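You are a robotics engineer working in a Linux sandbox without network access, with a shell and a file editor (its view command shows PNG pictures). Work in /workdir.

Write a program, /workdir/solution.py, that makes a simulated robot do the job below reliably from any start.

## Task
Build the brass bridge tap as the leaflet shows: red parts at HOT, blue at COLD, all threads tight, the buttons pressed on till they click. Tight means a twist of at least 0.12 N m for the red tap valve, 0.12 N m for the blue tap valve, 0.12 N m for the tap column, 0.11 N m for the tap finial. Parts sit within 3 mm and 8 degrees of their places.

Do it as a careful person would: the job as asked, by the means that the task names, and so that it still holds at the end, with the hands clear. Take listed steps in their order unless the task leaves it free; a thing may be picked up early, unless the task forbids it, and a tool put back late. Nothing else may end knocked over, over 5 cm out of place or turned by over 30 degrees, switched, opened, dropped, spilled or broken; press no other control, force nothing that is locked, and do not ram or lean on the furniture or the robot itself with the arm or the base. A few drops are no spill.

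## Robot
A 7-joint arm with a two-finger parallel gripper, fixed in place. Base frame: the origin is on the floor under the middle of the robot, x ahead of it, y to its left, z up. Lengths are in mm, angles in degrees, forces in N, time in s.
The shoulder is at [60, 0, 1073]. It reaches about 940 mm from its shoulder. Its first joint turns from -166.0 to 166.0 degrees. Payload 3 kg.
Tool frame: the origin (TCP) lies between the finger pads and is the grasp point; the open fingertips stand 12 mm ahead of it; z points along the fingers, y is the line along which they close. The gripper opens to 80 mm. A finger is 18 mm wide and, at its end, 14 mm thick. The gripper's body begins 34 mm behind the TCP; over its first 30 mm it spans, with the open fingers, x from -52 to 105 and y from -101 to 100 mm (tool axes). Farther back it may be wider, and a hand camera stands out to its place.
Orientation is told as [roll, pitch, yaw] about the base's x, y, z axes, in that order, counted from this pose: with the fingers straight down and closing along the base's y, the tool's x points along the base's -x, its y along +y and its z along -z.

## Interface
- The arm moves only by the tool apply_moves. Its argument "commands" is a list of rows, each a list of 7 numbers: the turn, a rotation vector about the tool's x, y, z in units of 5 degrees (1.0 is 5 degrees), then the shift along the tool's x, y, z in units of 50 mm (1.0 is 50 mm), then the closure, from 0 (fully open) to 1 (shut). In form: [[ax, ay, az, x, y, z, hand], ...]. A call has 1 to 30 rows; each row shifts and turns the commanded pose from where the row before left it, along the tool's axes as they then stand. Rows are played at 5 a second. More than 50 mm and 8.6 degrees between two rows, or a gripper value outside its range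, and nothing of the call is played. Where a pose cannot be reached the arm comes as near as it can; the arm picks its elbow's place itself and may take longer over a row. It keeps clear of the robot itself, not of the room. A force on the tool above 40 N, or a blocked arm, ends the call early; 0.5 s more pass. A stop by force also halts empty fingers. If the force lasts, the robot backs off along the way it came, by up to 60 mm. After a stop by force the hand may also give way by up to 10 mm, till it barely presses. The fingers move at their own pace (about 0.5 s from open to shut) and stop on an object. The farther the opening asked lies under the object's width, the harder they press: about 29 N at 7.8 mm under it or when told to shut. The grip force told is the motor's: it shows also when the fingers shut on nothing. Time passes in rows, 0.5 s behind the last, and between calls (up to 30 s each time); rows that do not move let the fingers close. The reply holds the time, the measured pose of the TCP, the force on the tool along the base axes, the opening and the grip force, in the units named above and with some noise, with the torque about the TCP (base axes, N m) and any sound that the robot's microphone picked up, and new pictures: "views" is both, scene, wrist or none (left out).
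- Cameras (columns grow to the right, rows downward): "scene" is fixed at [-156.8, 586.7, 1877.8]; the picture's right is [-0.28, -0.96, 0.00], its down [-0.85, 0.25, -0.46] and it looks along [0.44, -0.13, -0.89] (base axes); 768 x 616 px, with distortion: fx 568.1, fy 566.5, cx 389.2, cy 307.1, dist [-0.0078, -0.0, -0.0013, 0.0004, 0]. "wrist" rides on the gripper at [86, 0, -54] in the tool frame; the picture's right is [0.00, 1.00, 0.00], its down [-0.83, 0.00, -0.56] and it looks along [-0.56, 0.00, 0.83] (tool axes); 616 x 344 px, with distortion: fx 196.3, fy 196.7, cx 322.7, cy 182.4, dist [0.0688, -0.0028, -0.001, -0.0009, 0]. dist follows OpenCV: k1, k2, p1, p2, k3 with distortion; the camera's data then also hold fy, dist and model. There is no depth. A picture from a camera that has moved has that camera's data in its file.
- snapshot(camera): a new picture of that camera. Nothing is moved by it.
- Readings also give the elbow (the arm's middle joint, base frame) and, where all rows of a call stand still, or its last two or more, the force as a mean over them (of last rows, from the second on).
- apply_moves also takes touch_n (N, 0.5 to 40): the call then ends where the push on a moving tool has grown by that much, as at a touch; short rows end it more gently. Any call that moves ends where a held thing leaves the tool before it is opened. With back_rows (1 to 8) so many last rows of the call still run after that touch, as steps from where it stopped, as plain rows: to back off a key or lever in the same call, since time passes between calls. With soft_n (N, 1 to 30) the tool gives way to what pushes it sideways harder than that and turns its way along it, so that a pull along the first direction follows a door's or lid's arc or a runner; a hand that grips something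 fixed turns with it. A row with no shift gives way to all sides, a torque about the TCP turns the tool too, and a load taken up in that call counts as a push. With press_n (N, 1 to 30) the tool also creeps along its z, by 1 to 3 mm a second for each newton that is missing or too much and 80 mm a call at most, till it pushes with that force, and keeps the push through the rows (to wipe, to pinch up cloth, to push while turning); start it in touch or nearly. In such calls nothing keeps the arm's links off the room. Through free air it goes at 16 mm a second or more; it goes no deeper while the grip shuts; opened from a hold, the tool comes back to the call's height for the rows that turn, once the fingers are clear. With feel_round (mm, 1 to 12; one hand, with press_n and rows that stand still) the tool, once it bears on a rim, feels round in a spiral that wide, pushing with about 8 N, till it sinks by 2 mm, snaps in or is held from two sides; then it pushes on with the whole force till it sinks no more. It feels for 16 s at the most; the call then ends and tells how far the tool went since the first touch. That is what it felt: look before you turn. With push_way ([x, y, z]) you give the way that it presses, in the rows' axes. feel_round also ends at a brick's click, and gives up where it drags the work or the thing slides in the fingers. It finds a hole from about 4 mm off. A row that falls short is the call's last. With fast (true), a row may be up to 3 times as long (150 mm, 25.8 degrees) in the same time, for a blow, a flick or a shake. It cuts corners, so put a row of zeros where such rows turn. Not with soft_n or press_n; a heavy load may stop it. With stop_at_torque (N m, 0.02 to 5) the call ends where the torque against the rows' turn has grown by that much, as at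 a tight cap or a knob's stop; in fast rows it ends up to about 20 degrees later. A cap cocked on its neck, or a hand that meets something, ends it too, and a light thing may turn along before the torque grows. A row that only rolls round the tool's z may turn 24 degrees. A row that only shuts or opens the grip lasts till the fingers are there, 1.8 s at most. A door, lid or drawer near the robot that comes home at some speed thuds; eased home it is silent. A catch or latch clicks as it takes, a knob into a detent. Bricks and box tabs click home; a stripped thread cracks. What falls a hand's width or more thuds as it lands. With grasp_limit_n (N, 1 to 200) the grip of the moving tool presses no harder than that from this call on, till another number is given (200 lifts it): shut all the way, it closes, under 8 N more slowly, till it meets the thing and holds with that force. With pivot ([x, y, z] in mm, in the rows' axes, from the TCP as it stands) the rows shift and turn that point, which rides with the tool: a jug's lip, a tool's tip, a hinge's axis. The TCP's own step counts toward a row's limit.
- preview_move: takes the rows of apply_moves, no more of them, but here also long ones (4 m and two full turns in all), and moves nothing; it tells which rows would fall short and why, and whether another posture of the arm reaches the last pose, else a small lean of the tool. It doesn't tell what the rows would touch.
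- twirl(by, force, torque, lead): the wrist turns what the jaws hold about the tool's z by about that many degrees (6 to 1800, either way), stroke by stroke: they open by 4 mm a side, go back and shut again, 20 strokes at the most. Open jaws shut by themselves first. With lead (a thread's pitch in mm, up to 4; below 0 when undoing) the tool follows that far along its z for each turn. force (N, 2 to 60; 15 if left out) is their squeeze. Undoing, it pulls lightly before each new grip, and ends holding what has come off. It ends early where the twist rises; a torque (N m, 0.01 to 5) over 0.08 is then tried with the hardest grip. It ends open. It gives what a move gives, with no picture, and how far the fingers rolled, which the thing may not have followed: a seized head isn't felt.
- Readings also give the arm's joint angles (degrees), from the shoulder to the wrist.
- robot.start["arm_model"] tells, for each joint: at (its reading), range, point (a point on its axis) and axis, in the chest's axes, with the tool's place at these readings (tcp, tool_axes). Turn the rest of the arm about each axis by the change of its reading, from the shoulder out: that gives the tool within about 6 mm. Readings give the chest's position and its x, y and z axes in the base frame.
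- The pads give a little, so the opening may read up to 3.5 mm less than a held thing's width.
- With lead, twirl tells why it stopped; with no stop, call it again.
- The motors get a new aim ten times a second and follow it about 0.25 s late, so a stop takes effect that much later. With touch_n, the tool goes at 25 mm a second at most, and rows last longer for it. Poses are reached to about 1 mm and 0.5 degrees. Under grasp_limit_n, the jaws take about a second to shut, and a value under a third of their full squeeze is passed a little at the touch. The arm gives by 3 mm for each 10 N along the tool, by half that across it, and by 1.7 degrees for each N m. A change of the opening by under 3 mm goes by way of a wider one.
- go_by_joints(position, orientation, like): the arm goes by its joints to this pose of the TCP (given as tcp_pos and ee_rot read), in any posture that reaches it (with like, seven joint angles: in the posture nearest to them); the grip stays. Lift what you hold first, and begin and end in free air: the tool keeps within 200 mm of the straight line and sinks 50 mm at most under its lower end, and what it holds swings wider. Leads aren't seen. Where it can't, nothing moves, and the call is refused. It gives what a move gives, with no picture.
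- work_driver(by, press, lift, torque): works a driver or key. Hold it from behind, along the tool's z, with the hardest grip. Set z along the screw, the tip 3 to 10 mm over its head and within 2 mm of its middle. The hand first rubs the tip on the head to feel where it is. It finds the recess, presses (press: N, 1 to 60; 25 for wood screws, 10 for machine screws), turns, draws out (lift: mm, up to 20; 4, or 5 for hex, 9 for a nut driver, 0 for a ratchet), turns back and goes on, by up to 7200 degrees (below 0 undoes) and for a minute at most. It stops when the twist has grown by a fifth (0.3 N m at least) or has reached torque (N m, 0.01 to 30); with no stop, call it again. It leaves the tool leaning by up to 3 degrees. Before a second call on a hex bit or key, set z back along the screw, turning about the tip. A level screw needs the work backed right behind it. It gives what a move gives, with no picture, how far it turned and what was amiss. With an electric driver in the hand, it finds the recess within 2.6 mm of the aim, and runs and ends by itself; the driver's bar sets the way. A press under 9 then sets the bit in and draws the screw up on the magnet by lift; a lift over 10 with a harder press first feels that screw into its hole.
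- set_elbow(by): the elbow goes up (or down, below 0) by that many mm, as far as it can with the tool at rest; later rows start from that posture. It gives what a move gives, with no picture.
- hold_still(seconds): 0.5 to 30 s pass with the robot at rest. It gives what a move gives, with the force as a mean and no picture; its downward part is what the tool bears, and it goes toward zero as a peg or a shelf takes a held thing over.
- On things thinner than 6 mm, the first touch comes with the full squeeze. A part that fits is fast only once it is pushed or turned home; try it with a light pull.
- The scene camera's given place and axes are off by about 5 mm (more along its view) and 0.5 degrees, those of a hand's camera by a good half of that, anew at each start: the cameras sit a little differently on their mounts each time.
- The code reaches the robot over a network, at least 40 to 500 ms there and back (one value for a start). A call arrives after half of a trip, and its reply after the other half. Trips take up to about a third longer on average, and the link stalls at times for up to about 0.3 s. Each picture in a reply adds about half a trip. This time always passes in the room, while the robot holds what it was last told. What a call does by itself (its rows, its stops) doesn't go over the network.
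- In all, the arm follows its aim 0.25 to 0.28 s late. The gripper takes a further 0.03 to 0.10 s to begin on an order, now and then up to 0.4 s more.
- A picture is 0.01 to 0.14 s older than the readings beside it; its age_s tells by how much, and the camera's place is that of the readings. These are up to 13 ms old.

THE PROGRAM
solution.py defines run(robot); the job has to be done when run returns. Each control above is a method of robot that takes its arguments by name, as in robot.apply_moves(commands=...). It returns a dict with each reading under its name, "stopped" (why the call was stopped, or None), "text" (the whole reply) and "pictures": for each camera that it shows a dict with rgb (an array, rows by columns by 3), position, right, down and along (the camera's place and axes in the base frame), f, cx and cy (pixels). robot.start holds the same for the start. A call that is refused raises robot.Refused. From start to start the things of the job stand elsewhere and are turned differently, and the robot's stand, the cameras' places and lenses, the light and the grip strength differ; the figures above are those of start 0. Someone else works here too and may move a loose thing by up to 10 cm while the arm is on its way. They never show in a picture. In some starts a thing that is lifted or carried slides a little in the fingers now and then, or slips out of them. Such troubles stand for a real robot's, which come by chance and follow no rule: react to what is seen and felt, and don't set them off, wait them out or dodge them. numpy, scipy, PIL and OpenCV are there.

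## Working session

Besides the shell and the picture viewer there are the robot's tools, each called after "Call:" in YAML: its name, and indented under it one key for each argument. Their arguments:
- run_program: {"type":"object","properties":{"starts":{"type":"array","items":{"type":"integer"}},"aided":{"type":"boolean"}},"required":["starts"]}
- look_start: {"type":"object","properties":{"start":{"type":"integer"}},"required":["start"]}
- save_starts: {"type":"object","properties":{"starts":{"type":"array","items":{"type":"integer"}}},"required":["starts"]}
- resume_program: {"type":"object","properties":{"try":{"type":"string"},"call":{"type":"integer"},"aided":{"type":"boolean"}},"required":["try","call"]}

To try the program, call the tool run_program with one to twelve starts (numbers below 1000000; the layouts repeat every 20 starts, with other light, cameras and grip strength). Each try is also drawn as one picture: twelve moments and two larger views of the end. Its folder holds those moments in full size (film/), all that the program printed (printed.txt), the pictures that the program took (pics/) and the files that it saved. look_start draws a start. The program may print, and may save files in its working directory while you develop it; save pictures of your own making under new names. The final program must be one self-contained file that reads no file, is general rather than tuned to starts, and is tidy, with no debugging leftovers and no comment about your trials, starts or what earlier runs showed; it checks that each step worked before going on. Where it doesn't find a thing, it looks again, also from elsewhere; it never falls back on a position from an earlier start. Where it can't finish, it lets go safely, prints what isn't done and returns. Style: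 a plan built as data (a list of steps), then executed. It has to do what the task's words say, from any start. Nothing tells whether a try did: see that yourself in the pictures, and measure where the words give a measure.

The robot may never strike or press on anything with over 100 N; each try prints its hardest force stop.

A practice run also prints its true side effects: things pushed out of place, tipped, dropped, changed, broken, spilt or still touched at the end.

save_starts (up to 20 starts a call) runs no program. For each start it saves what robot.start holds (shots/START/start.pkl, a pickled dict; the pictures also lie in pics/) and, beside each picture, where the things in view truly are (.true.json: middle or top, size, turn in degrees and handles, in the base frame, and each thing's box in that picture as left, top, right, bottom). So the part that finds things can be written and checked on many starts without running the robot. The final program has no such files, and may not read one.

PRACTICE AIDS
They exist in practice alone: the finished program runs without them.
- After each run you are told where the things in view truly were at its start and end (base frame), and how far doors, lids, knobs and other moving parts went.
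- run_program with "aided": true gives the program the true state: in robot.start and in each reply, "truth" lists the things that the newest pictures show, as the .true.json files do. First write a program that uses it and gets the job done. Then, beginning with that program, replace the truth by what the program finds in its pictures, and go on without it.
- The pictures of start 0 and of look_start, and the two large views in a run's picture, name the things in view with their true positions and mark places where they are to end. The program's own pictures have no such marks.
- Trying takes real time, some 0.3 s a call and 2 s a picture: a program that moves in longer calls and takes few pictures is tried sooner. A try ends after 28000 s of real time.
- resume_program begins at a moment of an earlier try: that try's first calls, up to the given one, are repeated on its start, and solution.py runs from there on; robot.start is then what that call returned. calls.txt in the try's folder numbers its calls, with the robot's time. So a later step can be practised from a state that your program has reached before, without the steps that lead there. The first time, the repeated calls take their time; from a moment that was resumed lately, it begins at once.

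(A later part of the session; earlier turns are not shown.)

```bash
cd /workdir; ls; wc -l src/*.py; cat src/a_head.py src/b_geometry.py src/c_parts.py
```

```text
dev
pics
runs
shots
solution.py
src
start0
tmp
    13 src/a_head.py
   268 src/b_geometry.py
   193 src/c_parts.py
   174 src/d_vision.py
   320 src/e_fit.py
   178 src/f_world.py
   165 src/g_arm.py
   272 src/h_plan.py
   176 src/i_hand.py
   101 src/j_survey.py
   390 src/k_job.py
  2250 total
"""Builds the brass bridge tap."""
import itertools
from collections import Counter
from dataclasses import dataclass, field
from functools import cached_property

import cv2
import numpy as np
from scipy import ndimage
from scipy.spatial import ConvexHull, cKDTree
from scipy.spatial.transform import Rotation


# ---------------------------------------------------------------- geometry

UP = np.array([0.0, 0.0, 1.0])


def vec(*values):
    return np.array(values, float)


def unit(v):
    v = np.asarray(v, float)
    return v / np.maximum(np.linalg.norm(v, axis=-1, keepdims=True), 1e-9)


def dot(a, b):
    return np.sum(a * b, axis=-1)


def turn(axis, degrees):
    """Rotation matrix about an axis."""
    return turns(unit(axis) * degrees)


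def rot_z(degrees):
    return turn(UP, degrees)


def swing(a, b):
    """Shortest rotation that takes direction a to direction b."""
    axis = np.cross(a, b)
    if np.linalg.norm(axis) < 1e-9:
        axis = np.cross(a, vec(0.6, 0.8, 0.01))
    return turn(axis, angle_between(a, b))


def turns(rotation_vectors):
    return Rotation.from_rotvec(rotation_vectors, degrees=True).as_matrix()


def angle_between(a, b):
    return np.degrees(np.arccos(np.clip(dot(unit(a), unit(b)), -1, 1)))


def wrap(degrees, period=360.0):
    return (degrees + period / 2) % period - period / 2


def heading(v):
    return np.degrees(np.arctan2(v[..., 1], v[..., 0]))


def level(degrees):
    """Horizontal unit vector with this heading."""
    return vec(np.cos(np.radians(degrees)), np.sin(np.radians(degrees)), 0)


def spread_directions(count):
    """Unit vectors spread evenly over the sphere."""
    z = np.linspace(1, -1, count)
    angles = np.arange(count) * np.pi * (3 - np.sqrt(5))
    ring = np.sqrt(1 - z * z)
    return np.stack([ring * np.cos(angles), ring * np.sin(angles), z], axis=1)


def ramp(values, middle, width):
    """Runs from -1 to 1 as the values pass the middle."""
    return np.clip((values - middle) / width, -1, 1)


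class Pose:
    """A rigid placement: position p in mm and rotation matrix R."""

    def __init__(self, p=(0, 0, 0), R=np.eye(3)):
        self.p = np.array(p, float)
        self.R = np.array(R, float)

    def __matmul__(self, other):
        return Pose(self.p + self.R @ other.p, self.R @ other.R)

    def inverse(self):
        return Pose(-self.R.T @ self.p, self.R.T)

    def to_world(self, points):
        return np.asarray(points, float) @ self.R.T + self.p

    def to_local(self, points):
        return (np.asarray(points, float) - self.p) @ self.R

    def moved(self, shift):
        return Pose(self.p + shift, self.R)

    def turned(self, R, about):
        return Pose(about + R @ (self.p - about), R @ self.R)

    def at(self, height):
        """The point on the own z axis at this height."""
        return self.p + height * self.axis

    def angle_to(self, other):
        return np.degrees(Rotation.from_matrix(self.R.T @ other.R).magnitude())

    @property
    def axis(self):
        return self.R[:, 2]

    @property
    def tilt(self):
        return angle_between(self.axis, UP)

    @property
    def yaw(self):
        return heading(swing(self.axis, UP) @ self.R[:, 0])


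# ---------------------------------------------------------------- solids

BRASS, WHITE, BLACK, RED, BLUE, WALNUT, WOOD = range(7)
SIGHT_LINES = spread_directions(150)


def subdivide(points, spacing):
    """A polyline with extra points, so that no piece is longer than spacing."""
    points = np.asarray(points, float)
    pieces = [np.linspace(a, b, int(np.ceil(np.linalg.norm(b - a) / spacing)), endpoint=False)
              for a, b in zip(points[:-1], points[1:])]
    return np.vstack(pieces + [points[-1:]])


def loft(outline, profile, spacing=2.0):
    """Vertex grid of a closed outline in xy that is scaled along a (scale, z) profile."""
    profile = subdivide(profile, spacing)
    xy = profile[:, None, :1] * outline[None]
    return np.dstack([xy, np.repeat(profile[:, 1:], len(outline), axis=1)])


def circle(count):
    angles = np.arange(count) * 2 * np.pi / count
    return np.stack([np.cos(angles), np.sin(angles)], axis=1)


def lathe(profile, spacing=2.0):
    """Turned solid; the (radius, z) profile runs up on the outside and down in a bore."""
    widest = max(radius for radius, _ in profile)
    return loft(circle(int(np.clip(widest * 3.5, 24, 56))), profile, spacing)


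def hex_prism(profile):
    corners = circle(6)[:, ::-1][::-1] / np.cos(np.pi / 6)
    return loft(subdivide(np.vstack([corners, corners[:1]]), 0.2)[:-1], profile)


def slab(length, width, bottom, top, spacing=4.0):
    """A box round the z axis."""
    corners = vec((1, -1), (1, 1), (-1, 1), (-1, -1), (1, -1)) * (length, width) / 2
    size = max(length, width) / 2
    profile = [(0, bottom), (size, bottom), (size, top), (0, top)]
    return loft(subdivide(corners, spacing)[:-1] / size, profile, spacing)


def tube(path, radius):
    """A round tube along a path in the xz plane, given as (x, z) points."""
    path = np.insert(subdivide(path, 2.0), 1, 0, axis=1)
    side = vec(0, 1, 0)
    normal = np.cross(side, unit(np.gradient(path, axis=0)))
    ring = circle(28) * radius
    return path[:, None] + ring[None, :, :1] * normal[:, None] + ring[None, :, 1:] * side


class Shape:
    """A solid made of (material, vertex grid) skins, ready to yield its contours in a view."""

    def __init__(self, skins, voxel=0.6):
        edges, faces = zip(*(self._edges_and_faces(grid, material) for material, grid in skins))
        self.mid, self.tangent, self.n1, self.n2, self.crease, self.material = map(
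            np.concatenate, zip(*edges))
        self.points, self.normals, self.point_material, self.area = map(np.concatenate, zip(*faces))
        corners = np.vstack([grid.reshape(-1, 3) for _, grid in skins])
        self.low, self.high = corners.min(0), corners.max(0)
        self.centre = (self.low + self.high) / 2
        self.radius = np.linalg.norm(corners - self.centre, axis=1).max()
        self.hull = corners[ConvexHull(corners).vertices]
        self.pieces = [grid[row:row + 5, ::max(1, grid.shape[1] // 60)].reshape(-1, 3)
                       for material, grid in skins if material < WALNUT for row in range(0, len(grid) - 1, 4)]
        self.voxel = voxel
        self.shell = self._voxelise(skins)

    @staticmethod
    def _edges_and_faces(grid, material):
        following = np.roll(grid, -1, axis=1)
        cross = np.cross(following[1:] - grid[:-1], grid[1:] - following[:-1])
        normal = unit(cross)
        centre = (grid[:-1] + grid[1:] + following[:-1] + following[1:]) / 4
        above = np.concatenate([normal, normal[-1:]])
        below = np.concatenate([normal[:1], normal])
        rings = ((grid + following) / 2, following - grid, below, above)
        ribs = ((grid[:-1] + grid[1:]) / 2, grid[1:] - grid[:-1], np.roll(normal, 1, axis=1), normal)
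        mid, tangent, n1, n2 = (np.concatenate([a.reshape(-1, 3), b.reshape(-1, 3)])
                                for a, b in zip(rings, ribs))
        crease = dot(n1, n2) < np.cos(np.radians(33))
        keep = (dot(n1, n2) < 0.99999) & (np.linalg.norm(tangent, axis=1) > 0.2)
        edges = (mid[keep], unit(tangent[keep]), n1[keep], n2[keep], crease[keep],
                 np.full(keep.sum(), material))
        area = np.linalg.norm(cross, axis=-1).ravel() / 2
        return edges, (centre.reshape(-1, 3), normal.reshape(-1, 3), np.full(len(area), material), area)

    def _voxelise(self, skins):
        """Marks a layer of cells just under the surface: enough to stop a ray."""
        shell = np.zeros(((self.high - self.low) / self.voxel).astype(int) + 3, bool)
        for _, grid in skins:
            following = np.roll(grid, -1, axis=1)
            normal = unit(np.cross(following[1:] - grid[:-1], grid[1:] - following[:-1]))
            for a, b in itertools.product(np.linspace(0.1, 0.9, 5), repeat=2):
                lower = grid[:-1] * (1 - a) + following[:-1] * a
                upper = grid[1:] * (1 - a) + following[1:] * a
                for depth in (1.0, 1.8):
                    inner = lower * (1 - b) + upper * b - normal * depth * self.voxel
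                    shell[self._cells(inner, shell.shape)] = True
        shell[[0, -1]] = shell[:, [0, -1]] = shell[:, :, [0, -1]] = False
        return shell

    def _cells(self, points, size):
        cells = np.clip(((points - self.low) / self.voxel + 1).astype(int), 0, np.array(size) - 1)
        return cells[..., 0], cells[..., 1], cells[..., 2]

    def blocks(self, points, eye):
        """Which points this solid hides from the eye; all in the solid's own frame."""
        way = unit(eye - points)
        way[way == 0] = 1e-9
        a, b = (self.low - points) / way, (self.high - points) / way
        enter = np.maximum(np.minimum(a, b).max(1), 0)
        leave = np.minimum(np.maximum(a, b).min(1), np.linalg.norm(eye - points, axis=1))
        hidden = np.zeros(len(points), bool)
        near = np.flatnonzero(leave > enter)
        if len(near):
            steps = np.arange(0, (leave - enter)[near].max(), 1.3 * self.voxel)
            run = np.minimum(enter[near, None] + steps, leave[near, None])
            samples = points[near, None] + run[..., None] * way[near, None]
            hidden[near] = self.shell[self._cells(samples, self.shell.shape)].any(1)
        return hidden

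    def contours(self, eye, limit):
        """Visible outline and crease points with their normals across the line of sight."""
        sight = eye - self.mid
        front1, front2 = dot(self.n1, sight) > 0, dot(self.n2, sight) > 0
        outline = front1 != front2
        index = np.flatnonzero(outline | (front1 & self.crease))
        if len(index) > limit:
            index = index[np.linspace(0, len(index) - 1, limit).astype(int)]
        sight, outward = unit(sight[index]), unit(self.n1[index] + self.n2[index])
        across = unit(np.cross(self.tangent[index], sight))
        across *= np.where(dot(across, outward) < 0, -1, 1)[:, None]
        grazing = unit(outward - dot(outward, sight)[:, None] * sight)
        normal = np.where(self.crease[index, None], across, grazing)
        seen = ~self.blocks(self.mid[index] + outward * self.voxel * 0.7, eye)
        index = index[seen]
        return self.mid[index], normal[seen], self.material[index], outline[index]

    @cached_property
    def patches(self):
        """Surface samples, their materials and the area that each shows along every sight line."""
        count = int(np.clip(self.radius * 7, 130, 420))
        total = np.cumsum(self.area)
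        index = np.searchsorted(total, (np.arange(count) + np.arange(count) * 0.618034 % 1) / count * total[-1])
        points, normals = self.points[index], self.normals[index]
        shown = np.maximum(SIGHT_LINES @ normals.T, 0) * total[-1] / count
        for areas, line in zip(shown, SIGHT_LINES):
            areas[self.blocks(points + normals * self.voxel, line * 1e4)] = 0
        return points.astype(np.float32), self.point_material[index], shown.astype(np.float32)
# ---------------------------------------------------------------- the kit's shapes

POST_SPACING = 85.0
RIM_HEIGHT = 90.0
BASE_SIZE = (270.0, 110.0, 24.0)
LABEL_PLACES = {RED: vec(-85.5, -43, 24), BLUE: vec(85.5, -43, 24)}
BOARD_SIZE = (250.0, 200.0, 12.0)
PEG_PLACE = vec(-80, 70, 12)
BLOCK_SIZE = (150.0, 180.0, 18.0)
LEAFLET_WIDTH = 420.0
SPOUT_PATH = [(14, 16.9), (37, 16.2), (46, 15.6), (52, 16), (57, 17.7), (61.5, 21), (69.9, 31.9),
              (78.7, 45.1), (84, 52), (89, 56.2), (94, 58.2), (100, 59.3), (114.7, 60.7),
              (120.5, 60), (125.5, 57.8), (130, 54.2), (134, 49.3), (140.5, 37.8), (145, 28)]


def bridge_skins():
    cup = [(16.2, 58), (18.1, 68), (18.1, 90), (9.4, 90), (9.4, 70)]
    post = lathe([(26, 24), (26, 26), (14.8, 31.5), (12.5, 37), (13.4, 46)] + cup)
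    return [(BRASS, post - (POST_SPACING, 0, 0)), (BRASS, post + (POST_SPACING, 0, 0)),
            (BRASS, lathe([(0, 45), (7.8, 46), (12.7, 50.5)] + cup)),
            (BRASS, tube([(-72, 56.5), (-13, 56.5)], 8.2)), (BRASS, tube([(13, 56.5), (72, 56.5)], 8.2))]


def body_shape():
    plate = [(WALNUT, slab(BASE_SIZE[0] - 1, BASE_SIZE[1] - 1, 0, BASE_SIZE[2] - 0.5))]
    labels = [(colour, slab(50, 18, -0.4, 0) + place) for colour, place in LABEL_PLACES.items()]
    return Shape(bridge_skins() + plate + labels, voxel=1.2)


def seat_shape():
    return Shape([(WHITE, lathe([(4.9, 0), (8, 0), (9, 1), (9, 11), (8, 12), (4.9, 12), (4.9, 0)]))])


def valve_shape(colour):
    return Shape([(BRASS, lathe([(0, 0), (7.2, 0), (8.2, 1), (8.2, 9)])),
                  (BRASS, hex_prism([(8, 9), (11, 9), (11, 21), (8, 21)])),
                  (colour, lathe([(8.9, 21), (8.9, 26.8), (4.4, 26.8)])),
                  (BRASS, lathe([(4.4, 26.8), (4.4, 56.8), (3.6, 57.8), (0, 57.8)]))])


def cover_shape():
    return Shape([(BRASS, lathe([(14, 0), (17.4, 0), (18.1, 1.6), (17.4, 3), (17.4, 12), (17, 15.8),
                                 (15.7, 19.8), (13.3, 23.4), (10.6, 25.5), (10.6, 27), (5, 27),
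                                 (5, 22), (14, 16), (14, 0)]))])


def handle_shape():
    arm = lathe([(3.8, 9), (3.4, 14), (3.7, 18), (5.3, 21), (6, 23.5), (5.3, 26), (3, 28), (0, 28.5)])
    hub = lathe([(4.9, 0), (10.8, 0), (10.8, 15.8), (4.9, 15.8), (4.9, 0)])
    return Shape([(BRASS, hub)] + [
        (BRASS, Pose((0, 0, 8), rot_z(90 * k) @ turn(vec(0, 1, 0), 90)).to_world(arm)) for k in range(4)])


def button_shape(colour):
    return Shape([(BRASS, lathe([(4.6, 8), (4.6, 0), (10.9, 0), (10.9, 3), (10.5, 3)])),
                  (colour, lathe([(10.5, 3), (10.5, 11), (9.4, 13.2), (6.9, 14.7), (3.5, 15.7), (0, 16)]))])


def column_shape():
    return Shape([(BRASS, lathe([(0, 0), (8, 0), (8, 8.8), (16.4, 8.8), (16.4, 12.2), (11.8, 16.4),
                                 (11.6, 29.7), (13.2, 33.1), (11.4, 37.9), (11.2, 54.1), (14.7, 57.9),
                                 (14.7, 63), (6.1, 63), (6.1, 117.5), (4, 118.3), (3.8, 128),
                                 (0, 128)]))], voxel=0.8)


def seal_shape():
    return Shape([(BLACK, lathe([(6.9, 0), (13.8, 0), (13.8, 8.6), (6.9, 8.6), (6.9, 0)]))])


def spout_shape():
    hub = lathe([(8, 0), (14.2, 0), (14.2, 2), (16.2, 9.2), (17.6, 18.2), (16.3, 26.8), (14.2, 34),
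                 (14.2, 36.4), (8, 36.4), (7, 35.4), (7, 1), (8, 0)])
    nozzle = Pose((145.8, 0, 25), turn(vec(0, 1, 0), -22)).to_world(
        lathe([(0, 0), (9.6, 0), (9.6, 7.5), (7.5, 8.5)]))
    return Shape([(BRASS, hub), (BRASS, tube(SPOUT_PATH, 7.5)), (BRASS, nozzle)], voxel=0.9)


def finial_shape():
    return Shape([(BRASS, lathe([(4, 9), (4, 0), (12.7, 0), (12.7, 10.6), (8.7, 14.7), (4.5, 18.9),
                                 (5, 21), (7.1, 24.3), (7.9, 27.4), (7.3, 29.7), (5.9, 31.8),
                                 (3.2, 34), (0, 35)]))])


def board_shape(length, width, height):
    return Shape([(WOOD, slab(length, width, 0, height))], voxel=2.0)


def leaflet_shape():
    """The leaning sheet and its foot, both behind its lower edge on the x axis."""
    sheet = slab(LEAFLET_WIDTH, 307, -2, 0) + (0, 153.5, 0)
    foot = slab(LEAFLET_WIDTH, 170, 0, 2, spacing=10) + (0, 88, 0)
    return Shape([(WHITE, sheet @ turn(vec(1, 0, 0), 60).T), (WHITE, foot)], voxel=3.0)


@dataclass
class Grip:
    """A band for the pads to close across: its ends, its width, and the room that they need round it."""
    start: np.ndarray
    end: np.ndarray
    width: float
    flats: tuple = ()
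    clear_width: float = 0.0

    @property
    def middle(self):
        return (self.start + self.end) / 2

    def covered(self, tool):
        """How many mm of the band lie between the pads."""
        x, _, z = tool.to_local(np.linspace(self.start, self.end, 24)).T
        return np.mean((np.abs(x) < 8) & (z > -8) & (z < 11.8)) * np.linalg.norm(self.end - self.start)


def band(bottom, top, width, **details):
    return Grip(bottom * UP, top * UP, width, **details)


@dataclass(eq=False)
class Kind:
    """What is known of a sort of thing.

    Its colours give it away in pictures, near its height anchor. It looks the same after a turn by
    period (0: by any turn), and also upside down if it flips. Let go, it rights itself from a
    tilt of up to steady. For fitting it is held by its first grip with the TCP at held_at.
    """
    name: str
    shape: Shape
    count: int = 1
    colours: tuple = (BRASS,)
    anchor: float = 0.0
    period: float = 0.0
    flips: bool = False
    steady: float = 0.0
    held_at: np.ndarray = None
    grips: list = ()
    rest: np.ndarray = field(default_factory=lambda: np.eye(3))


def valve_kind(name, colour):
    return Kind(name, valve_shape(colour), 1, (colour, BRASS), 24, period=60, steady=6, held_at=27.5 * UP,
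                grips=[band(9, 21, 22, flats=range(0, 360, 60), clear_width=26), band(9, 21, 24),
                       band(32, 52, 8.8, clear_width=16)])


def button_kind(name, colour):
    return Kind(name, button_shape(colour), 1, (colour,), 10, steady=30, held_at=15 * UP, grips=[band(0, 11, 21.4)])


SEAT = Kind("seat", seat_shape(), 2, (WHITE,), 6, flips=True, steady=30, held_at=17 * UP, grips=[band(1, 11, 18)])
RED_VALVE, BLUE_VALVE = valve_kind("red valve", RED), valve_kind("blue valve", BLUE)
COVER = Kind("cover", cover_shape(), 2, (BRASS,), 13, steady=35, held_at=19.5 * UP, grips=[band(1, 16, 35)])
HANDLE = Kind("handle", handle_shape(), 2, (BRASS,), 8, period=90, flips=True, steady=45, held_at=15 * UP,
              grips=[band(3, 13, 27, flats=range(45, 360, 90), clear_width=44)])
RED_BUTTON, BLUE_BUTTON = button_kind("red button", RED), button_kind("blue button", BLUE)
COLUMN = Kind("column", column_shape(), 1, (BRASS,), 30, steady=3, held_at=99 * UP,
              grips=[band(88, 110, 12.2), band(68, 88, 12.2), band(39, 53, 23)])
SEAL = Kind("seal", seal_shape(), 2, (BLACK,), 4.3, flips=True, steady=45, held_at=14.5 * UP,
            grips=[band(0, 8.6, 27.6)])
SPOUT = Kind("spout", spout_shape(), 1, (BRASS,), 18, period=360, steady=4, held_at=vec(70, 0, 37.5),
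             grips=[Grip(vec(63, 0, 22), vec(77, 0, 42), 15), Grip(vec(28, 0, 16.3), vec(48, 0, 16), 15),
                    band(28, 36.4, 32, flats=(-20, 0, 20, 160, 180, 200))],
             rest=turn(vec(0, 1, 0), 10))
FINIAL = Kind("finial", finial_shape(), 1, (BRASS,), 10, steady=28, held_at=15 * UP, grips=[band(0, 10.6, 25.4)])
PARTS = [SEAT, RED_VALVE, BLUE_VALVE, COVER, HANDLE, RED_BUTTON, BLUE_BUTTON, COLUMN, SEAL, SPOUT, FINIAL]

BODY = Kind("body", body_shape(), period=360)
BRIDGE = Shape(bridge_skins(), voxel=1.2)
LEAFLET = Kind("leaflet", leaflet_shape(), period=360)
BOARD = Kind("parts board", board_shape(*BOARD_SIZE), period=180)
BLOCK = Kind("parts block", board_shape(*BLOCK_SIZE), period=180)
PEG = Kind("peg", Shape([(WOOD, lathe([(6, 0), (6, 28), (0, 28)]))]))


@dataclass(eq=False)
class Thing:
    kind: Kind
    pose: Pose
    clarity: float = 0.5

    @property
    def shape(self):
        return self.kind.shape

    @property
    def centre(self):
        return self.pose.to_world(self.shape.centre)

    @property
    def surface(self):
        return self.pose.to_world(self.shape.points)

    def near(self, point, distance):
        return np.linalg.norm(self.centre - point) < self.shape.radius + distance
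```

```bash
cd /workdir; cat src/k_job.py
```

```text
# ---------------------------------------------------------------- the job

TWIST = 0.2
STROKE = 140
HOT, MIDDLE, COLD = -POST_SPACING, 0.0, POST_SPACING


@dataclass(eq=False)
class Step:
    """A part and its post, with the heights of its foot over the table.

    The part first meets the tap at entry and stays on by itself below safe. The hand takes it down
    to release, and it ends at home. It is screwed in if it has a lead, and has a yaw if that matters.
    """
    kind: Kind
    post: float
    entry: float
    safe: float
    release: float
    home: float
    lead: float = 0.0
    yaw: float = None
    clicks: bool = False

    def __str__(self):
        place = {HOT: "HOT", MIDDLE: "the middle post", COLD: "COLD"}[self.post]
        return f"{self.kind.name} at {place}"

    @property
    def spins(self):
        """The turns about the post with which the part is right."""
        return np.arange(0, 360, 15 if self.yaw is None else self.kind.period)

    @property
    def falls(self):
        """Whether the part goes the last of its way by its weight."""
        return self.release > self.home and not self.lead

    def pose(self, body, height, spin=0.0):
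        return body.pose @ Pose((self.post, 0, height), rot_z((self.yaw or 0) + spin))

    def spin_of(self, body, pose):
        """How far a part is turned about the post, and the nearest turn with which it is right."""
        spin = pose.yaw - body.pose.yaw - (self.yaw or 0)
        return spin, spin if self.yaw is None else spin - wrap(spin, self.kind.period)


PLAN = [
    Step(SEAT, HOT, entry=90, safe=88, release=86, home=68),
    Step(SEAT, COLD, entry=90, safe=88, release=86, home=68),
    Step(RED_VALVE, HOT, entry=90, safe=89.3, release=88, home=82.3, lead=2.0),
    Step(BLUE_VALVE, COLD, entry=90, safe=89.3, release=88, home=82.3, lead=2.0),
    Step(COVER, HOT, entry=140, safe=110, release=90, home=90),
    Step(COVER, COLD, entry=140, safe=110, release=90, home=90),
    Step(HANDLE, HOT, entry=140, safe=128, release=117, home=117, yaw=0),
    Step(HANDLE, COLD, entry=140, safe=128, release=117, home=117, yaw=0),
    Step(RED_BUTTON, HOT, entry=140, safe=136.5, release=133, home=133, clicks=True),
    Step(BLUE_BUTTON, COLD, entry=140, safe=136.5, release=133, home=133, clicks=True),
    Step(COLUMN, MIDDLE, entry=90, safe=89.3, release=88, home=82.3, lead=2.0),
    Step(SEAL, MIDDLE, entry=210, safe=203, release=168, home=145.3),
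    Step(SPOUT, MIDDLE, entry=210, safe=170, release=154, home=154, yaw=-90),
    Step(SEAL, MIDDLE, entry=210, safe=203, release=190.4, home=190.4),
    Step(FINIAL, MIDDLE, entry=210, safe=209.3, release=208, home=200, lead=1.0),
]


class Builder:
    """Carries out the steps of a plan one by one."""

    def __init__(self, hand, plan):
        self.hand, self.arm, self.world, self.planner = hand, hand.arm, hand.world, hand.planner
        self.plan = plan
        self.placed = {}
        self.begun, self.fast, self.done = set(), set(), set()
        self.shifts = Counter()

    def build(self):
        for step in self.plan:
            self.carry_out(step)
        for _ in range(2):
            disturbed = self.disturbed()
            if not disturbed:
                return
            for step in disturbed:
                self.carry_out(step)

    def carry_out(self, step):
        """Works at a step till a look at its post shows that it is done."""
        for _ in range(10):
            try:
                if self.hand.held:
                    self.hand.put_down(self.coming())
                if step in self.begun and self.examine(step):
                    return
                if step in self.placed:
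                    self.retake(step)
                else:
                    self.make_room(step)
                    self.fetch(step)
                    self.insert(step)
                self.fasten(step)
                if self.confirm(step, [self.withdraw(step)]):
                    return
            except Setback as setback:
                print(f"{step}: {setback}")
        raise Setback(f"the {step} does not come right")

    # Getting hold of a part

    def coming(self, until=None):
        """The parts that the plan will add before a step, or in all, in their places."""
        steps = self.plan[:self.plan.index(until)] if until else self.plan
        return [Thing(step.kind, step.pose(self.world.body, step.home)) for step in steps if step not in self.placed]

    def in_the_way(self, thing, step):
        """Whether the hand would hit a loose part while it works at a post."""
        palm = step.pose(self.world.body, step.home).to_world(step.kind.held_at) + 28 * UP
        offsets = thing.surface - palm
        near = np.linalg.norm(offsets[:, :2], axis=1) < HAND_REACH + 10
        return thing.kind is not step.kind and np.any(near & (offsets[:, 2] > 0))

    def gets_shut_in(self, thing):
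        """Whether the growing tap would keep the hand from a loose part."""
        coming = self.coming([step for step in self.plan if step.kind is thing.kind][-1])
        if not coming or not thing.near(self.world.body.centre, 250):
            return False
        grasp = self.planner.fitting_grasp(thing, self.arm.pose, self.planner.relief(self.world.loose, coming))
        return not grasp

    def make_room(self, step):
        for _ in range(6):
            awkward = [thing for thing in self.world.loose if self.shifts[thing.kind] < 3 * thing.kind.count
                       and (self.in_the_way(thing, step) or self.gets_shut_in(thing))]
            if not awkward:
                return
            self.shifts[awkward[0].kind] += 1
            self.shift(awkward[0])

    def fitting_grasp(self, step, thing):
        places = [step.pose(self.world.body, height) for height in (step.entry + 22, step.release)]
        return self.planner.fitting_grasp(thing, self.arm.pose, self.planner.relief([thing]),
                                          places if len(step.spins) == 1 else ())

    def fetch(self, step):
        """Takes a part in the grasp for fitting it, first setting it down better if need be."""
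        hand = self.hand
        for attempt in range(6):
            if not any(thing.kind is step.kind for thing in self.world.loose):
                hand.search(step.kind)
            options = [(thing, self.fitting_grasp(step, thing)) for thing in self.world.loose if thing.kind is step.kind]
            if not options:
                raise Setback(f"no {step.kind.name} is to be seen")
            thing, grasp = min(options, key=lambda option: (option[1].cost if option[1] else 20) - 20 * option[0].clarity)
            thing = hand.inspect(thing, grasp and thing.pose @ grasp.tool)
            if thing:
                grasp = self.fitting_grasp(step, thing)
                if grasp:
                    return hand.pick(thing, grasp)
                self.shift(thing, inspected=True)
        raise Setback(f"the {step.kind.name} cannot be got hold of")

    def shift(self, thing, inspected=False, depth=0):
        """Sets a part down upright on a free spot, or else a neighbour that keeps the hand from it."""
        hand, planner = self.hand, self.planner
        thing = thing if inspected else hand.inspect(thing)
        if thing is None:
            return

        def grasp_without(*things):
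            relief = planner.relief([thing, *things])
            return (planner.fitting_grasp(thing, self.arm.pose, relief)
                    or planner.shifting_grasp(thing, self.arm.pose, relief))
        grasp = grasp_without()
        if grasp:
            hand.pick(thing, grasp)
            return hand.put_down(self.coming())
        neighbours = [other for other in self.world.loose if other is not thing and other.near(thing.centre, 110)]
        neighbours.sort(key=lambda other: cKDTree(other.surface).query(thing.centre)[0])
        for count, neighbour in enumerate(neighbours[:3] if depth < 2 else [], 1):
            if grasp_without(*neighbours[:count]):
                return self.shift(neighbour, depth=depth + 1)
        raise Setback(f"there is no way to grasp the {thing.kind.name}")

    # Bringing it onto its post

    def tool_for(self, step, height, spin):
        return step.pose(self.world.body, height, spin) @ self.hand.held.pose.inverse()

    def foot_height(self):
        return (self.arm.pose @ self.hand.held.pose).p[2] - self.world.floor

    def choose_spin(self, step):
        """The held part's turn on its post that suits the arm and keeps the hand clear."""
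        planner, relief = self.planner, self.planner.relief()
        lowest = [self.tool_for(step, step.release, spin) for spin in step.spins]
        spins = step.spins[relief.clearance(lowest, HAND_POINTS, 5) > 0]
        costs = planner.efforts(self.arm.pose, [self.tool_for(step, step.entry, spin) for spin in spins])

        def poses(spin):
            stroke = [self.tool_for(step, step.release, spin - angle) for angle in range(0, STROKE + 1, 35)]
            return [self.tool_for(step, step.entry + 22, spin), *stroke[:None if step.lead else 1]]
        spin = planner.first_reachable(cheapest_first(spins, costs), poses, relief)
        if spin is None:
            raise Setback("the arm cannot bring it to its post like this")
        return spin

    def aim(self, step):
        """Holds the part just over its post, by a fresh look at both; gives its spin."""
        hand, arm = self.hand, self.arm
        for _ in range(4):
            spin = self.choose_spin(step)
            hover = self.tool_for(step, step.entry + 22, spin)
            hand.travel(hover, rest=1)
            view = arm.look()
            hand.measure_held(view)
            if not self.world.track_tap([view], [Thing(step.kind, arm.pose @ hand.held.pose)]):
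                hand.find_tap()
                continue
            better = self.tool_for(step, step.entry + 22, spin)
            if np.linalg.norm(better.p - hover.p) < 6 and better.angle_to(hover) < 6:
                over = self.tool_for(step, step.entry + 4, spin)
                hand.check(arm.go(over, pace=6, touch_n=4))
                arm.settle(over)
                return spin
        raise Setback("it cannot be lined up with its post")

    def lower(self, step, spin, feel=True):
        """Takes the held part down its post; tells whether it may then be let go."""
        hand, arm = self.hand, self.arm
        unhindered = arm.go(self.tool_for(step, step.release - (1 if step.falls else 5), spin), pace=2.5, touch_n=5)
        hand.check()
        if unhindered:
            return step.falls
        if self.foot_height() > step.release + 1.3 and (feel or self.foot_height() < step.entry - 4):
            arm.play([], rest=10, press_n=5, feel_round=3)
            hand.check()
            if step.lead and "it sank" in arm.stopped:
                return self.foot_height() < step.entry + 1
        return self.foot_height() < step.safe

    def insert(self, step):
        self.begun.add(step)
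        self.arm.heard.clear()
        for attempt in range(3):
            if self.lower(step, self.aim(step), feel=attempt > 0):
                return self.note(step, step.pose(self.world.body, step.home))
            self.hand.check(self.arm.go(self.arm.pose.moved((step.entry + 8 - self.foot_height()) * UP), pace=4))
        raise Setback("it does not go onto its post")

    def retake(self, step):
        """Grips a part that sits wrong on its post, and turns and pushes it home."""
        hand, arm, part = self.hand, self.arm, self.placed[step]
        stack = [self.placed[other] for other in self.plan[self.plan.index(step):]
                 if other.post == step.post and other in self.placed]
        grasp = self.planner.fitting_grasp(part, arm.pose, self.planner.relief(stack))
        if not grasp:
            raise Setback("it cannot be gripped on its post")
        hand.close_on(part, grasp)
        try:
            if step.lead and step in self.fast:
                self.fast.remove(step)
                arm.call("twirl", by=-720, force=30, torque=2 * TWIST, lead=-step.lead)
                raise Setback("it was tight before it was home")
            spin, right = step.spin_of(self.world.body, part.pose)
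            arm.go(*[self.tool_for(step, self.foot_height(), angle)
                     for angle in np.linspace(spin, right, int(abs(right - spin) / 5) + 2)], pace=3, touch_n=7)
            arm.heard.clear()
            self.lower(step, right)
        except Setback:
            hand.let_go()
            raise

    # Making it fast

    def fasten(self, step):
        """Screws the held part in or presses it on, if it needs that, and opens the fingers."""
        arm = self.arm
        self.hand.held = None
        if step.lead:
            return self.tighten(step)
        for force in (8, 18) if step.clicks else ():
            if "snap" not in arm.heard:
                arm.play([], rest=12, press_n=force)
        if "snap" in arm.heard:
            self.fast.add(step)
        arm.grip(arm.opening + 9)

    def tighten(self, step):
        arm = self.arm
        for _ in range(6):
            arm.call("twirl", by=1800, force=15, torque=TWIST, lead=step.lead)
            arm.width = arm.opening
            if "rose to the torque" in arm.stopped:
                return self.fast.add(step)
        raise Setback("it does not get tight")

    def withdraw(self, step):
        """Rises from a post and looks down at it."""
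        rise = max(step.entry + 50 - (self.arm.pose.p[2] - self.world.floor), 30)
        self.hand.check(self.arm.go(self.arm.pose.moved(rise * UP), pace=14, rest=1))
        return self.arm.look()

    # Checking

    def note(self, step, pose):
        """Keeps in mind where a step's part sits on the tap, or with no pose that it is not there."""
        if step in self.placed:
            self.world.tap.remove(self.placed.pop(step))
        if pose is not None:
            self.placed[step] = Thing(step.kind, pose)
            self.world.tap.append(self.placed[step])

    def gauge(self, step, views):
        """The pose in which the views show a step's part on its post, or None."""
        world, kind = self.world, step.kind
        others = [thing for thing in world.tap if thing is not self.placed.get(step)]
        spins = [0] if step.yaw is None else range(0, kind.period, 6)
        poses = [step.pose(world.body, height, spin) for height in np.arange(step.home, step.entry + 3, 3.5)
                 for spin in spins]
        world.explain(views, [])
        pose = find_on_post(kind, poses, views, others, step.yaw is not None)
        if pose is None and kind is SEAT and shows_in_bore(poses[0].at(kind.shape.high[2]), views, world.body):
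            return poses[0]
        return pose

    def is_right(self, step, pose):
        spin, right = step.spin_of(self.world.body, pose)
        low_enough = pose.p[2] - self.world.floor < (step.release if step.falls else step.home) + 2.3
        fast_enough = step in self.fast or not (step.lead or step.clicks)
        return low_enough and fast_enough and abs(spin - right) < 4 and pose.tilt < 6

    def confirm(self, step, views, final=False):
        """Whether the views show a step as done. Only final ones may tell that its part is gone."""
        pose = self.gauge(step, views) if self.world.track_tap(views) or final else None
        if pose is not None or final:
            self.note(step, pose)
        self.done.discard(step)
        if pose is not None and self.is_right(step, pose):
            self.done.add(step)
        return step in self.done

    def examine(self, step):
        """Looks closely at a post from two sides; tells whether the step is done."""
        hand, world = self.hand, self.world
        for attempt in range(2):
            place = step.pose(world.body, max(step.home, RIM_HEIGHT)).to_world(step.kind.shape.centre)
            views = hand.look_round(place, 125 + 1.2 * step.kind.shape.radius)
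            if attempt or world.track_tap(views):
                break
            hand.find_tap()
        if not self.confirm(step, views, final=True) and step not in self.placed:
            self.begun.discard(step)
            self.fast.discard(step)
            hand.lost_at = place if hand.lost_at is None else hand.lost_at
        return step in self.done

    def disturbed(self):
        """Takes a last look at the parts that can turn or come off; gives the steps that need work."""
        views = self.hand.look_round(self.world.body.pose.at(160), 260)
        topmost = {step.post: step for step in self.plan}.values()
        return [step for step in self.plan
                if (step.yaw is not None or step in topmost) and not self.confirm(step, views)]

    def stand_clear(self):
        """Sets down what is still held and takes the hand up out of the way."""
        hand, arm = self.hand, self.arm
        try:
            if hand.held:
                hand.put_down([])
        except Setback:
            arm.go(arm.pose.moved((self.world.floor - arm.pose.p[2]) * UP), pace=4, touch_n=3)
            hand.let_go()
        arm.go(arm.pose.moved(max(self.world.floor + 340 - arm.pose.p[2], 0) * UP), pace=20)


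def run(robot):
    arm = Arm(robot)
    hand = first_look(arm)
    if hand is None:
        print("Not done: the tap body was not found, so no part is fitted.")
        return
    builder = Builder(hand, PLAN)
    try:
        builder.build()
    except Setback as setback:
        print(f"Giving up: {setback}")
    finally:
        builder.stand_clear()
        undone = [str(step) for step in PLAN if step not in builder.done]
        print("Not done: " + ", ".join(undone) if undone else "The tap is built.")
```

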